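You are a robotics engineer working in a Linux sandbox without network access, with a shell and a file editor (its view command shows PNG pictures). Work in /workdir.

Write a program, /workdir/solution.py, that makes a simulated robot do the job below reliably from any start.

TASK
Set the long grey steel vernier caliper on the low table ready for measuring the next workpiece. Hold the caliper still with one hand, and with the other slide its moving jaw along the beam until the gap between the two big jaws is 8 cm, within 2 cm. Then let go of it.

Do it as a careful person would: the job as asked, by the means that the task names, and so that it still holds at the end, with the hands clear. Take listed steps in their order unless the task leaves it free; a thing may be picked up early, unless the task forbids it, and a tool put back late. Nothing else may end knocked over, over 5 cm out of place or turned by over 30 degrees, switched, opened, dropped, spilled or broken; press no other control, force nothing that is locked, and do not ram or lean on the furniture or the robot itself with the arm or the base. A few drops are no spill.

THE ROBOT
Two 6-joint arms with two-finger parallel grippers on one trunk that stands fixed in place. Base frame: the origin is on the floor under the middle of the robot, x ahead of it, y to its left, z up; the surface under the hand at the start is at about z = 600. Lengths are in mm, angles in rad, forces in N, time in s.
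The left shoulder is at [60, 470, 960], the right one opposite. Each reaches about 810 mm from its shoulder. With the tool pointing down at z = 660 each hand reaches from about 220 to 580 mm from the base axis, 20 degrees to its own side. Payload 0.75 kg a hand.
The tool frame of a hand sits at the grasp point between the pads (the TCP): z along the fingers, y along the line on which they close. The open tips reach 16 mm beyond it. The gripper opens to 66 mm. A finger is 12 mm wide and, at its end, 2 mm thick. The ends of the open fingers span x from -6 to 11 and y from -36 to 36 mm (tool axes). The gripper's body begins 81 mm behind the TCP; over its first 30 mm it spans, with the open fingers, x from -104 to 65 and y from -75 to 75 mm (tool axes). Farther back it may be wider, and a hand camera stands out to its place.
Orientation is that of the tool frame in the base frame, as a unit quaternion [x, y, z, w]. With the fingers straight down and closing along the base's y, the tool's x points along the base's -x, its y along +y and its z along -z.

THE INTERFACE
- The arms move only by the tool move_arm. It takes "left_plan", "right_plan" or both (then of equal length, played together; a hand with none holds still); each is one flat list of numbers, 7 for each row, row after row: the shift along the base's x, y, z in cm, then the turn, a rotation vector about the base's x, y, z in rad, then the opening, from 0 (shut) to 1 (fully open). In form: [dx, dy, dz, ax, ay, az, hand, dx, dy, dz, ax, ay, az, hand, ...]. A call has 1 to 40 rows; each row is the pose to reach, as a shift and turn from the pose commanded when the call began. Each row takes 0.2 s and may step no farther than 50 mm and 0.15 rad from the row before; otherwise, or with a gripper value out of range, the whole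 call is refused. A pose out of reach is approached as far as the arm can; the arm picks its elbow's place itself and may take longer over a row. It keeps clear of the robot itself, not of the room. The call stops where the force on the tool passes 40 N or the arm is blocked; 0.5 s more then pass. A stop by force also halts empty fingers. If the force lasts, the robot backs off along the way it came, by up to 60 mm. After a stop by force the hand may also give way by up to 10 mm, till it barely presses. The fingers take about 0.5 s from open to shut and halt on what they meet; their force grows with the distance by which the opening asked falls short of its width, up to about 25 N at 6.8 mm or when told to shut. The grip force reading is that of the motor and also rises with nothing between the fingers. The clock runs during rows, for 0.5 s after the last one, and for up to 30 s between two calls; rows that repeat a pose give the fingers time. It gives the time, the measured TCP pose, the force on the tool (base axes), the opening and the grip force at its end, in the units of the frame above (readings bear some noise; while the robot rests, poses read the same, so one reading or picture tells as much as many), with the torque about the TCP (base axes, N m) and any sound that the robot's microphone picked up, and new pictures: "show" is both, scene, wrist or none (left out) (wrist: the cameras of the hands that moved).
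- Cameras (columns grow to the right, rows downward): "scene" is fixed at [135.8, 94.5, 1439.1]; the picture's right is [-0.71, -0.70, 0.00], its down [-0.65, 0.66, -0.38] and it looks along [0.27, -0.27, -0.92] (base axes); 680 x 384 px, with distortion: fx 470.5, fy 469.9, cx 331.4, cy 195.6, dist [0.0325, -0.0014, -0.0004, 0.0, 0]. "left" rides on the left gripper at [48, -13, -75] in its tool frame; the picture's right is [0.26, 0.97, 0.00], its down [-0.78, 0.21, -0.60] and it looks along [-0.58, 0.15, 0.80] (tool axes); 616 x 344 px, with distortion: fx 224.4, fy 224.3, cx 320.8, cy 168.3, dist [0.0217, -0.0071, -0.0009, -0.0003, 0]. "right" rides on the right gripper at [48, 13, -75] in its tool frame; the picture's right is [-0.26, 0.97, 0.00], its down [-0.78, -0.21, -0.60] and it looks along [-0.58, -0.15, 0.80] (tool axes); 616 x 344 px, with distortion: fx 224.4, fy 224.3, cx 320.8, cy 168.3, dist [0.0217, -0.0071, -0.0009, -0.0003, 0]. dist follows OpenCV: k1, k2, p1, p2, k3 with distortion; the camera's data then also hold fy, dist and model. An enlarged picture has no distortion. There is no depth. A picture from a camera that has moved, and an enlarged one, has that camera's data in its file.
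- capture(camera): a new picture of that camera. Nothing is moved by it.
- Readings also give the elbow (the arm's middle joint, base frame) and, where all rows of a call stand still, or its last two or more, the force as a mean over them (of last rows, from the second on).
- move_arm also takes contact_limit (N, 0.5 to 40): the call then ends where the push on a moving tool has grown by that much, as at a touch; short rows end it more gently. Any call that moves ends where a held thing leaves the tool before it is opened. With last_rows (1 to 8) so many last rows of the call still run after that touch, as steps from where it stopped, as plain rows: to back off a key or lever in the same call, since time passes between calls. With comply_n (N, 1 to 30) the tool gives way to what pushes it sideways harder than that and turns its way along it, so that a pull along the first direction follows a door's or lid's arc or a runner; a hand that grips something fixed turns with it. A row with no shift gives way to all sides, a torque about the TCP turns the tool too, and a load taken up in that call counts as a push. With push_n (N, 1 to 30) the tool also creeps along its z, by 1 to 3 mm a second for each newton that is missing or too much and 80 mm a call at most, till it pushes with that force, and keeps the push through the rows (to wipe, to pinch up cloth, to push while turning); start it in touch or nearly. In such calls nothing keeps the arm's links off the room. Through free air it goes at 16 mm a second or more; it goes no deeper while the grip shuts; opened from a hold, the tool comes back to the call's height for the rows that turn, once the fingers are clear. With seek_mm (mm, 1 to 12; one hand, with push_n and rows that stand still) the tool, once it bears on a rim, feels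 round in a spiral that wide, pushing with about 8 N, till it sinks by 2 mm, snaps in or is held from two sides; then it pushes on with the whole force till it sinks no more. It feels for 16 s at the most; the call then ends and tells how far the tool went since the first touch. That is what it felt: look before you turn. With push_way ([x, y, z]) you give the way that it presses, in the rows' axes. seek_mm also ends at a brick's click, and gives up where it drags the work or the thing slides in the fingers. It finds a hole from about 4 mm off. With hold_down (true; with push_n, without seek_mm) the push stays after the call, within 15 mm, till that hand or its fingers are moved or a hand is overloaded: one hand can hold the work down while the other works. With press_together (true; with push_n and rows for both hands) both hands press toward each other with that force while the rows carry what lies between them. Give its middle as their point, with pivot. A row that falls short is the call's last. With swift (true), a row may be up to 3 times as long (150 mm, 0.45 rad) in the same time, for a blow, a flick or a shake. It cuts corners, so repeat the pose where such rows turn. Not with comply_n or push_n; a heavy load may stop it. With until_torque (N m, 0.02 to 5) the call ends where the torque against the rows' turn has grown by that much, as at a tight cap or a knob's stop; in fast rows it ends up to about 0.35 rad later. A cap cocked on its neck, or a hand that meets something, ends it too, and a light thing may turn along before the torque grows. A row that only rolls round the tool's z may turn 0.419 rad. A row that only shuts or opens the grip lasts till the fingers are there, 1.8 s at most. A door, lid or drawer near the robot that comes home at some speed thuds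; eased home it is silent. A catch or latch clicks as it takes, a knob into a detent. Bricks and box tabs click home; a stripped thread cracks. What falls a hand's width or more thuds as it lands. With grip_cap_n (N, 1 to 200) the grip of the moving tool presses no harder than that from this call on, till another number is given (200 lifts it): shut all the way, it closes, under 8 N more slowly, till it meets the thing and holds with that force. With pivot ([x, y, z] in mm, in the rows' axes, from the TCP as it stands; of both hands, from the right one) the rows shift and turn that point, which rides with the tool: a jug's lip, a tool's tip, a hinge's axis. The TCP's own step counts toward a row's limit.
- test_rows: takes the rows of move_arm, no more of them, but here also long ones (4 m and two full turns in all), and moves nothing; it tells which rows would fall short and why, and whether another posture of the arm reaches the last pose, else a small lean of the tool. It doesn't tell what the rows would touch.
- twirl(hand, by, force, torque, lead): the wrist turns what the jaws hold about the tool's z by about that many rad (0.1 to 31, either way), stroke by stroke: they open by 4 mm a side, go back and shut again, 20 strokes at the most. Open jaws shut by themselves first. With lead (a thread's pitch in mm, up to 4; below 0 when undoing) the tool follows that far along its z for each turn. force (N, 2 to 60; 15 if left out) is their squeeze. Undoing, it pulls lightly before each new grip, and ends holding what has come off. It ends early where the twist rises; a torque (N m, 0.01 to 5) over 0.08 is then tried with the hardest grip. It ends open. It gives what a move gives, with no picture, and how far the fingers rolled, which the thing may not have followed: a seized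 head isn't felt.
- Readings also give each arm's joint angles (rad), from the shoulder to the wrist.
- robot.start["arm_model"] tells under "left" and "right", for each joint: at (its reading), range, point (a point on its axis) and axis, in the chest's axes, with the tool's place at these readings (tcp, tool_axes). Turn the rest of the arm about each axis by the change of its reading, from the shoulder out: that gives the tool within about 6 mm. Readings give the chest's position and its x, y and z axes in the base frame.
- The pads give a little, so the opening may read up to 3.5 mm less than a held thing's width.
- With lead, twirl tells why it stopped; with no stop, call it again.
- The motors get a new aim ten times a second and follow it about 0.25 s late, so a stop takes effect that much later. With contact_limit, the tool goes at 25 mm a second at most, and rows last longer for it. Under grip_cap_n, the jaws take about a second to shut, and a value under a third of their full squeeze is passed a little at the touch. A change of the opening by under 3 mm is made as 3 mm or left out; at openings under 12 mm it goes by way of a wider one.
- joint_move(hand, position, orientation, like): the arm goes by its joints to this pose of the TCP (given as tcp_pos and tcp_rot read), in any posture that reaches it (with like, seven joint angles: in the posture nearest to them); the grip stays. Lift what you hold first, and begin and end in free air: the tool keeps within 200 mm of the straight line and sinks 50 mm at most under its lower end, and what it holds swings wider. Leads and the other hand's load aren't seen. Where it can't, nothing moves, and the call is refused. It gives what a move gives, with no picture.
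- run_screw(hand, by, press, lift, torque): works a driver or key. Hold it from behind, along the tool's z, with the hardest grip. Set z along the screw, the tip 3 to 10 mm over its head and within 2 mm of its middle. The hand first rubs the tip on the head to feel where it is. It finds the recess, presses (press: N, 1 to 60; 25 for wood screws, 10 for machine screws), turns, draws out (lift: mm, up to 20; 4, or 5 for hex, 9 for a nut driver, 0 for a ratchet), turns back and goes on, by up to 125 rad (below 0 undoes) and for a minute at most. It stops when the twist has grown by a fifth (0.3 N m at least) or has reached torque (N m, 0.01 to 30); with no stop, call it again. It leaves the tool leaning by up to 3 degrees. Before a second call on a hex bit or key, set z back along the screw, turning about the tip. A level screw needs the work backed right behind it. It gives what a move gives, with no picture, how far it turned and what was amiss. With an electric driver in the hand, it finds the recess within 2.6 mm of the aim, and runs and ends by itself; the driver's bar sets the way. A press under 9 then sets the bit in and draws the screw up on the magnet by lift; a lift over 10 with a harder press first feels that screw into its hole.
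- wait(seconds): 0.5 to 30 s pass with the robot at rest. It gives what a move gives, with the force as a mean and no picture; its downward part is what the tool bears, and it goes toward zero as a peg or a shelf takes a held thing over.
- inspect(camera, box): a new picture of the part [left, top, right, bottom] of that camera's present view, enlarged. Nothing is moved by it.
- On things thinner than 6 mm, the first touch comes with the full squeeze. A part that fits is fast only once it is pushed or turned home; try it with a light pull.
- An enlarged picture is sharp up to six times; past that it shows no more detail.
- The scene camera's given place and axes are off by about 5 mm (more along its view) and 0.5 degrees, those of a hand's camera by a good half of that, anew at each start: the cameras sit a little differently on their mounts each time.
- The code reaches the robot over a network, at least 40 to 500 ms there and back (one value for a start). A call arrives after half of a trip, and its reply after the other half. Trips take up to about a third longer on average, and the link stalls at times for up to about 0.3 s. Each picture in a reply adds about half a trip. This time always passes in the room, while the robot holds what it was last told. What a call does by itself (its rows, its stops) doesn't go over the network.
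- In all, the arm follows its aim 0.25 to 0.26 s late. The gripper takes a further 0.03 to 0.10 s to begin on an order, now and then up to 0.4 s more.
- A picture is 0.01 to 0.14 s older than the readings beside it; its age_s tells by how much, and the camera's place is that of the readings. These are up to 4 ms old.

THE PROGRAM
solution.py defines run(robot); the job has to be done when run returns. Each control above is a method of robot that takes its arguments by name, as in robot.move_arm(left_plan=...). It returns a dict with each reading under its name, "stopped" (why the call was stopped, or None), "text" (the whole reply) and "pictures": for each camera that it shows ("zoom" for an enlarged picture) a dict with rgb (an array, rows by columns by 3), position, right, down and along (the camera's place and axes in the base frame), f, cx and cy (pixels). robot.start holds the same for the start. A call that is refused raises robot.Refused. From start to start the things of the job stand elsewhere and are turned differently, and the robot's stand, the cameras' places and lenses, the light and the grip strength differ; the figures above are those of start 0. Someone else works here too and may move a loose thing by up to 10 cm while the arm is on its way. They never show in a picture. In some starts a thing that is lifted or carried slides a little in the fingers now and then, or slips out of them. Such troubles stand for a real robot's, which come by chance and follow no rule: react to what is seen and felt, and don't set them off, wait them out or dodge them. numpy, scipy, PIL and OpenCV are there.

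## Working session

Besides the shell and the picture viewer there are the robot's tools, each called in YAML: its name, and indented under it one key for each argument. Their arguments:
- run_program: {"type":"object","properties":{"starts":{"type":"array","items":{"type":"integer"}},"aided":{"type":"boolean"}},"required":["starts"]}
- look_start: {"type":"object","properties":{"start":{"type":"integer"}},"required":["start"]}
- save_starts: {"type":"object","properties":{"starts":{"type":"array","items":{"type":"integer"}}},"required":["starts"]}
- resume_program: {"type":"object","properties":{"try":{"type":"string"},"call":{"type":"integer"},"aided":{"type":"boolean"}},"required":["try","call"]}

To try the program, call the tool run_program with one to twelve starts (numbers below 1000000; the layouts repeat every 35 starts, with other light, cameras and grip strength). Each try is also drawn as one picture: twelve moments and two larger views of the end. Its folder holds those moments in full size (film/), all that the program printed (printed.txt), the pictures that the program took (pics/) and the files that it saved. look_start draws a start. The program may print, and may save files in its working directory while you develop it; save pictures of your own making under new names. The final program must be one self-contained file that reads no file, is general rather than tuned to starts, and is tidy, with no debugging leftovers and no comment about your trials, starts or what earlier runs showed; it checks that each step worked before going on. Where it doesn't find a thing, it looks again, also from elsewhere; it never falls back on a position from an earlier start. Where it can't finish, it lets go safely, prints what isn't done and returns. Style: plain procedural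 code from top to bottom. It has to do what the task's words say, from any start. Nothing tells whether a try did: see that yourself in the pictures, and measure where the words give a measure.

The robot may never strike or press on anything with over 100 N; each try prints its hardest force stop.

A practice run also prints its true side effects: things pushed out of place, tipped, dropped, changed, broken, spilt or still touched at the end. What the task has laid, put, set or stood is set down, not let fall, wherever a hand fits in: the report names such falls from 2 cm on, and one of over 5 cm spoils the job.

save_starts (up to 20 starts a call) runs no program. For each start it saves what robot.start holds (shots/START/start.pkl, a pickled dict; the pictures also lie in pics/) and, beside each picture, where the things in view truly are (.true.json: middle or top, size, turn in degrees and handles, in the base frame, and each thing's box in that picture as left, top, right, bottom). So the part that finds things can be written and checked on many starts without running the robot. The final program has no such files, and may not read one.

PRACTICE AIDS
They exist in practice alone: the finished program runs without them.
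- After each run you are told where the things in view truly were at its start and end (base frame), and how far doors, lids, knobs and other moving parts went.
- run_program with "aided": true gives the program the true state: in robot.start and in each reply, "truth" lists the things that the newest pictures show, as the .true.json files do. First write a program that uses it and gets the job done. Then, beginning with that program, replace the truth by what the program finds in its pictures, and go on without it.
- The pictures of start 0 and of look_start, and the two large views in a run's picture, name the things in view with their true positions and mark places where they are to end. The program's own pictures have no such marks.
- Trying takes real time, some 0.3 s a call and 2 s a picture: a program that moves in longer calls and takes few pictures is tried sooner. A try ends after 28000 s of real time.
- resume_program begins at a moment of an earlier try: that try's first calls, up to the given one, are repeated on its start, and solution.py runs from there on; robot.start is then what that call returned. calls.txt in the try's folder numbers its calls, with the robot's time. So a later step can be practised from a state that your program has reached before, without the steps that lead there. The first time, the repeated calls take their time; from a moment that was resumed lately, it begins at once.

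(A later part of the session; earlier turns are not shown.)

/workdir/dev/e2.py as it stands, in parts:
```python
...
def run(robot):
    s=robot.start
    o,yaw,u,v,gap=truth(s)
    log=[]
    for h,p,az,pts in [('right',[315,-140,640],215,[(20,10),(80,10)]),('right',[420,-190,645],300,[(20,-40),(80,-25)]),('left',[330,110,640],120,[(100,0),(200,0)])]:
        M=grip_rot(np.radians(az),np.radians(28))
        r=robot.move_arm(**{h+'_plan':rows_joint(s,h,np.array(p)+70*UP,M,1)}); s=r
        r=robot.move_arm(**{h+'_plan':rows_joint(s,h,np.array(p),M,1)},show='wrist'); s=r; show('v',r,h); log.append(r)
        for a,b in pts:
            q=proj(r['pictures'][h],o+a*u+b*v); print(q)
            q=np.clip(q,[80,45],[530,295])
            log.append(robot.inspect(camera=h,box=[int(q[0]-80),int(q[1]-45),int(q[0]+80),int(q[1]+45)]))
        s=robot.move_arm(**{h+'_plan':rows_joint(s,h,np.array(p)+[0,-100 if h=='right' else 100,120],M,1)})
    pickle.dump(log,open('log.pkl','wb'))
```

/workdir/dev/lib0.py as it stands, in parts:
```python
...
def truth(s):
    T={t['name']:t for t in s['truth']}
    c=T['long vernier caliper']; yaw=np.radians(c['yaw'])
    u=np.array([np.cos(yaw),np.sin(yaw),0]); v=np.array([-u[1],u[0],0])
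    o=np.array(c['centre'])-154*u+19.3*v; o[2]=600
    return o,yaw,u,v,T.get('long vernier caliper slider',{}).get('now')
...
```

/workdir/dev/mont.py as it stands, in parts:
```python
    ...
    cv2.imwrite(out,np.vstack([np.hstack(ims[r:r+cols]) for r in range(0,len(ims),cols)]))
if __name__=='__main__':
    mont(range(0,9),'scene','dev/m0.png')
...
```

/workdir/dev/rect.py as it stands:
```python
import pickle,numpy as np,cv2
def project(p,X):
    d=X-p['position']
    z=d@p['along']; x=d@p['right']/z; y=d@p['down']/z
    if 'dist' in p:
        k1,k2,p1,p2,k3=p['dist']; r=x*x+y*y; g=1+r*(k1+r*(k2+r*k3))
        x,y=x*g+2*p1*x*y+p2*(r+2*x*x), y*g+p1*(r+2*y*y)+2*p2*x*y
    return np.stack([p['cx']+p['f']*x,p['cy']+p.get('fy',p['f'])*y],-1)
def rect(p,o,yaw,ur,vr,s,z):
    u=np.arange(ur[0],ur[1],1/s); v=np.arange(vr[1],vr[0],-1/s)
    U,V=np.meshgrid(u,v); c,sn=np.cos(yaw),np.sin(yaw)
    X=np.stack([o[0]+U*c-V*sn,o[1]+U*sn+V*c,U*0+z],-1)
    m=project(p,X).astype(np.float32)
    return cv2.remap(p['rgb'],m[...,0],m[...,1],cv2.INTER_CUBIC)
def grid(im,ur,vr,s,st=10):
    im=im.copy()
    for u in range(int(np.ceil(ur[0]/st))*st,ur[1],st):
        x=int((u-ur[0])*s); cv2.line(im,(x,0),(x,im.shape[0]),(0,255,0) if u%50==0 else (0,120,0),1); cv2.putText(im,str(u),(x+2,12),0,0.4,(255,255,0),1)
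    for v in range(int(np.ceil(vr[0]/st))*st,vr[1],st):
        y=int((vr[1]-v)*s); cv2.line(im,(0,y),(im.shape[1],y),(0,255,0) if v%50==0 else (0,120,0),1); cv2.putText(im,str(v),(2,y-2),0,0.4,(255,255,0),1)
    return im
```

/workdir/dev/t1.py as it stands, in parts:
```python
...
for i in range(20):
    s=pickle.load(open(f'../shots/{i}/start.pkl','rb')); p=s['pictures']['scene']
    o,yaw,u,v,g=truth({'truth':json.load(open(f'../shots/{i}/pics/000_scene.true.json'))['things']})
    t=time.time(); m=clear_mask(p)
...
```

```bash
cd /workdir/dev; cat > plan0.py <<'E'
import numpy as np, json, itertools
from lib0 import truth
from scipy.spatial.transform import Rotation as R
SH={'left':np.array([60,470,960.]),'right':np.array([60,-470,960.])}
L1,L2,L3=305.94,300.,199.8
EMIN=np.arctan2(300,60)-1.2217
def rot(axis,a):
    a=np.asarray(a,float); c,s=np.cos(a),np.sin(a); M=np.zeros(a.shape+(3,3)); i,j=(axis+1)%3,(axis+2)%3
    M[...,axis,axis]=1; M[...,i,i]=M[...,j,j]=c; M[...,j,i]=s; M[...,i,j]=-s
    return M
def ik(h,p,M):
    w=p-L3*M[...,2]-SH[h]
    a=np.arctan2(w[...,1],w[...,0]); r=np.hypot(w[...,0],w[...,1]); z=w[...,2]; d=np.hypot(r,z)
    e1=np.arctan2(z,r)+np.arccos(np.clip((L1**2+d*d-L2**2)/(2*L1*d),-1,1))
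    e2=np.arctan2(z-L1*np.sin(e1),r-L1*np.cos(e1))
    F=rot(2,a)@rot(1,-e2); A=F.swapaxes(-1,-2)@M
    j5=np.arctan2(A[...,1,2],-A[...,2,2]); j6=np.arccos(np.clip(A[...,0,2],-1,1)); j7=np.arctan2(A[...,0,1],-A[...,0,0])
    reach=L1*np.cos(EMIN)+np.sqrt(np.maximum(L2**2-(z-L1*np.sin(EMIN))**2,0))-r
    W=w+SH[h]
    return np.stack([a,e1,e2,j5,j6,j7],-1),reach,W,F[...,0]
HAND=np.array([(0,20,-5,14),(0,-20,-5,14),(0,28,-45,24),(0,-28,-45,24),(0,52,-92,27),(0,-52,-92,27),(0,20,-95,30),(0,-20,-95,30),(48,0,-78,22),(-76,0,-108,34),(-40,0,-120,25),(0,0,-130,36),(0,0,-165,36),(0,0,-200,38)],float)
FORE=np.array([40,80,120,170,220,270])
RAD=np.r_[HAND[:,3],[38,38,34,28,28,34]]
def balls(h,p,M):
    q,reach,W,f=ik(h,p,M)
    return np.concatenate([p[...,None,:]+HAND[:,:3]@M.swapaxes(-1,-2),W[...,None,:]-FORE[:,None]*f[...,None,:]],-2),q,reach
def margin(h,p,M,detail=False):
    B,q,reach=balls(h,p,M)
    shelf=(np.hypot(np.maximum(B[...,0]-185,0),np.maximum(np.abs(B[...,2]-865)-15,0))-RAD).min(-1)
    m=np.stack([reach,shelf+10,(3.054-np.abs(q[...,5]))*100,(q[...,4]-0.1)*100,(2.2-np.abs(q[...,3]))*100])
    return m if detail else m.min(0)
def grip(place,u,v,pitch,roll,flip,lift=0):
    T=rot(2,place[...,2]); M=T@rot(0,roll)@rot(1,pitch)@np.diag([-1.,1,-1] if flip else [1.,-1,-1])
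    tip=np.concatenate([place[...,:2],np.full(place.shape[:-1]+(1,),600.+lift+6*abs(np.sin(pitch)))],-1)+T@np.array([u,v,0])
    return tip-16*M[...,2],M
def apart(a,b): return (np.linalg.norm(a[...,:,None,:]-b[...,None,:,:],axis=-1)-RAD[:,None]-RAD).min((-1,-2))
if __name__=='__main__':
  import sys,time
  MG=float(sys.argv[1])
  for i in range(20):
    t0=time.time()
    o,yaw,u,v,g=truth({'truth':json.load(open(f'../shots/{i}/pics/000_scene.true.json'))['things']})
    P0=np.r_[o[:2],yaw]
    G=np.array(list(itertools.product(range(-120,121,15),range(-195,196,15),np.radians(range(-60,81,10)))))
    mid=o[:2]+154*u[:2]+G[:,:2]; y=yaw+G[:,2]
    W=np.c_[mid-154*np.c_[np.cos(y),np.sin(y)],y]
    move=np.hypot(np.hypot(G[:,0],G[:,1]),100*G[:,2])
    best=[]
    for S,H in (('right','left'),('left','right')):
        so=[]
        for pitch,roll,flip in itertools.product(np.radians([-30,-20,-10,0,15]),[0],[0,1]):
            m0=min(margin(S,*grip(P0,93,-3,pitch,roll,flip,l)) for l in (0,70))
            if m0<MG: continue
            back=margin(S,*grip(P0,171,-3,pitch,roll,flip))
            m=np.minimum(margin(S,*grip(W,93,-3,pitch,roll,flip)),margin(S,*grip(W,171,-3,pitch,roll,flip)))
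            so.append(((pitch,roll,flip),m,back))
        if not so: continue
        ho=[]
        for uh,pitch,roll,flip in itertools.product([292],np.radians([-10,0,10,20,30]),np.radians([-8,0,8]),[0,1]):
            m=np.minimum(*[margin(H,*grip(W,uh,0,pitch,roll,flip,l)) for l in (-5,60)])
            ho.append(((uh,pitch,roll,flip),m))
        for (s,ms,back),(hh,mh) in itertools.product(so,ho):
            k=np.flatnonzero((ms>MG)&(mh>MG))
            if not len(k): continue
            k=k[np.argsort(move[k])[:20]]
            c=apart(balls(S,*grip(W[k],171,-3,*s))[0],balls(H,*grip(W[k],hh[0],0,*hh[1:]))[0])
            k=k[c>20]
            if len(k): best.append((move[k[0]]+abs(hh[2])*60+10*s[2]+30*(s[0]**2+hh[1]**2),S,np.degrees(s[:1]).round(),s[2],np.degrees(hh[1:3]).round(),hh[3],(G[k[0]]*[1,1,57.3]).round(),round(back)))
    best.sort(key=lambda a:a[0])
    print(i,(o[:2]+154*u[:2]).round(),round(np.degrees(yaw)),best[0] if best else None,round(time.time()-t0,1))
E
python3 plan0.py 18
```

```text
0 [401. -11.] 20 (np.float64(101.6024282793727), 'right', array([-10.]), 0, array([20.,  0.]), 1, array([-30., -30.,  50.]), -21) 0.8
1 [237.   7.] 96 (np.float64(27.94684170637341), 'right', array([-10.]), 0, array([20.,  8.]), 1, array([15.,  0.,  0.]), 10) 0.8
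2 [ 302. -139.] 176 (np.float64(106.21462133357016), 'right', array([-20.]), 0, array([10.,  8.]), 1, array([ 60.,  15., -40.]), 71) 0.9
3 [264.  57.] 122 (np.float64(40.5295212583292), 'right', array([-30.]), 0, array([-10.,   8.]), 1, array([  0., -15., -10.]), -8) 1.4
4 [298.  34.] 115 (np.float64(31.238088589396284), 'right', array([-30.]), 0, array([0., 0.]), 1, array([-15.,   0., -10.]), 4) 1.4
5 [373.  27.] 88 (np.float64(29.43787376983756), 'right', array([-30.]), 0, array([0., 0.]), 1, array([-15., -15.,   0.]), -2) 0.8
6 [278.  13.] 139 (np.float64(84.35327500609324), 'right', array([-10.]), 0, array([20.,  8.]), 1, array([-15.,   0., -40.]), 5) 1.3
7 [289. -28.] 157 (np.float64(121.32200586347368), 'right', array([0.]), 0, array([30.,  8.]), 0, array([  0.,   0., -60.]), 34) 0.8
8 [ 342. -146.] -177 (np.float64(111.13256110928717), 'right', array([-10.]), 0, array([20.,  8.]), 1, array([ 45.,   0., -50.]), 60) 0.9
9 [359.  75.] 85 (np.float64(68.22467033424113), 'right', array([-30.]), 0, array([0., 0.]), 1, array([  0., -60.,   0.]), -30) 1.5
10 [336. -21.] 162 None 0.0
11 [287.  19.] 169 (np.float64(238.42082381645994), 'left', array([15.]), 0, array([30., -8.]), 1, array([120., 120.,  80.]), -12) 0.8
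12 [352. -85.] 153 (np.float64(68.93904985592854), 'right', array([-10.]), 0, array([20.,  0.]), 1, array([ 45., -30., -20.]), 42) 0.9
13 [338.  57.] 132 None 0.7
14 [299.  70.] 79 (np.float64(66.41584568106553), 'right', array([-10.]), 0, array([20.,  0.]), 1, array([-15., -60.,   0.]), -39) 1.5
15 [340.  49.] 167 None 0.7
16 [430. -28.] 94 (np.float64(36.608823279736974), 'right', array([-30.]), 0, array([10.,  0.]), 0, array([-15., -15., -10.]), -6) 0.9
17 [329. -23.] 153 None 0.0
18 [364.  66.] 103 None 0.0
19 [320. -10.] 148 None 0.0
```

```bash
cd /workdir/dev; cat > r3.py <<'E'
from rect import *
import json
from lib0 import truth
ims=[]
for i in range(20):
    s=pickle.load(open(f'../shots/{i}/start.pkl','rb')); p=s['pictures']['scene']
    a=rect(p,(0,0),np.pi/2,(-330,330),(-680,-80),0.5,600)[::-1,::-1].astype(np.float32)
    a=cv2.GaussianBlur(a,(0,0),2)+2
    f=np.log(a[...,0]*a[...,2]/a[...,1]**2)
    f-=np.median(f[90:190,130:200])
    g=np.clip(f*600+170,0,255).astype(np.uint8)
    g=cv2.cvtColor(g,cv2.COLOR_GRAY2BGR); cv2.putText(g,str(i),(5,20),0,0.7,(0,255,255),2)
    ims.append(g)
cv2.imwrite('a.png',np.vstack([np.hstack(ims[r:r+5]) for r in range(0,20,5)]))
E
python3 r3.py
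```

```text
(no output)
```

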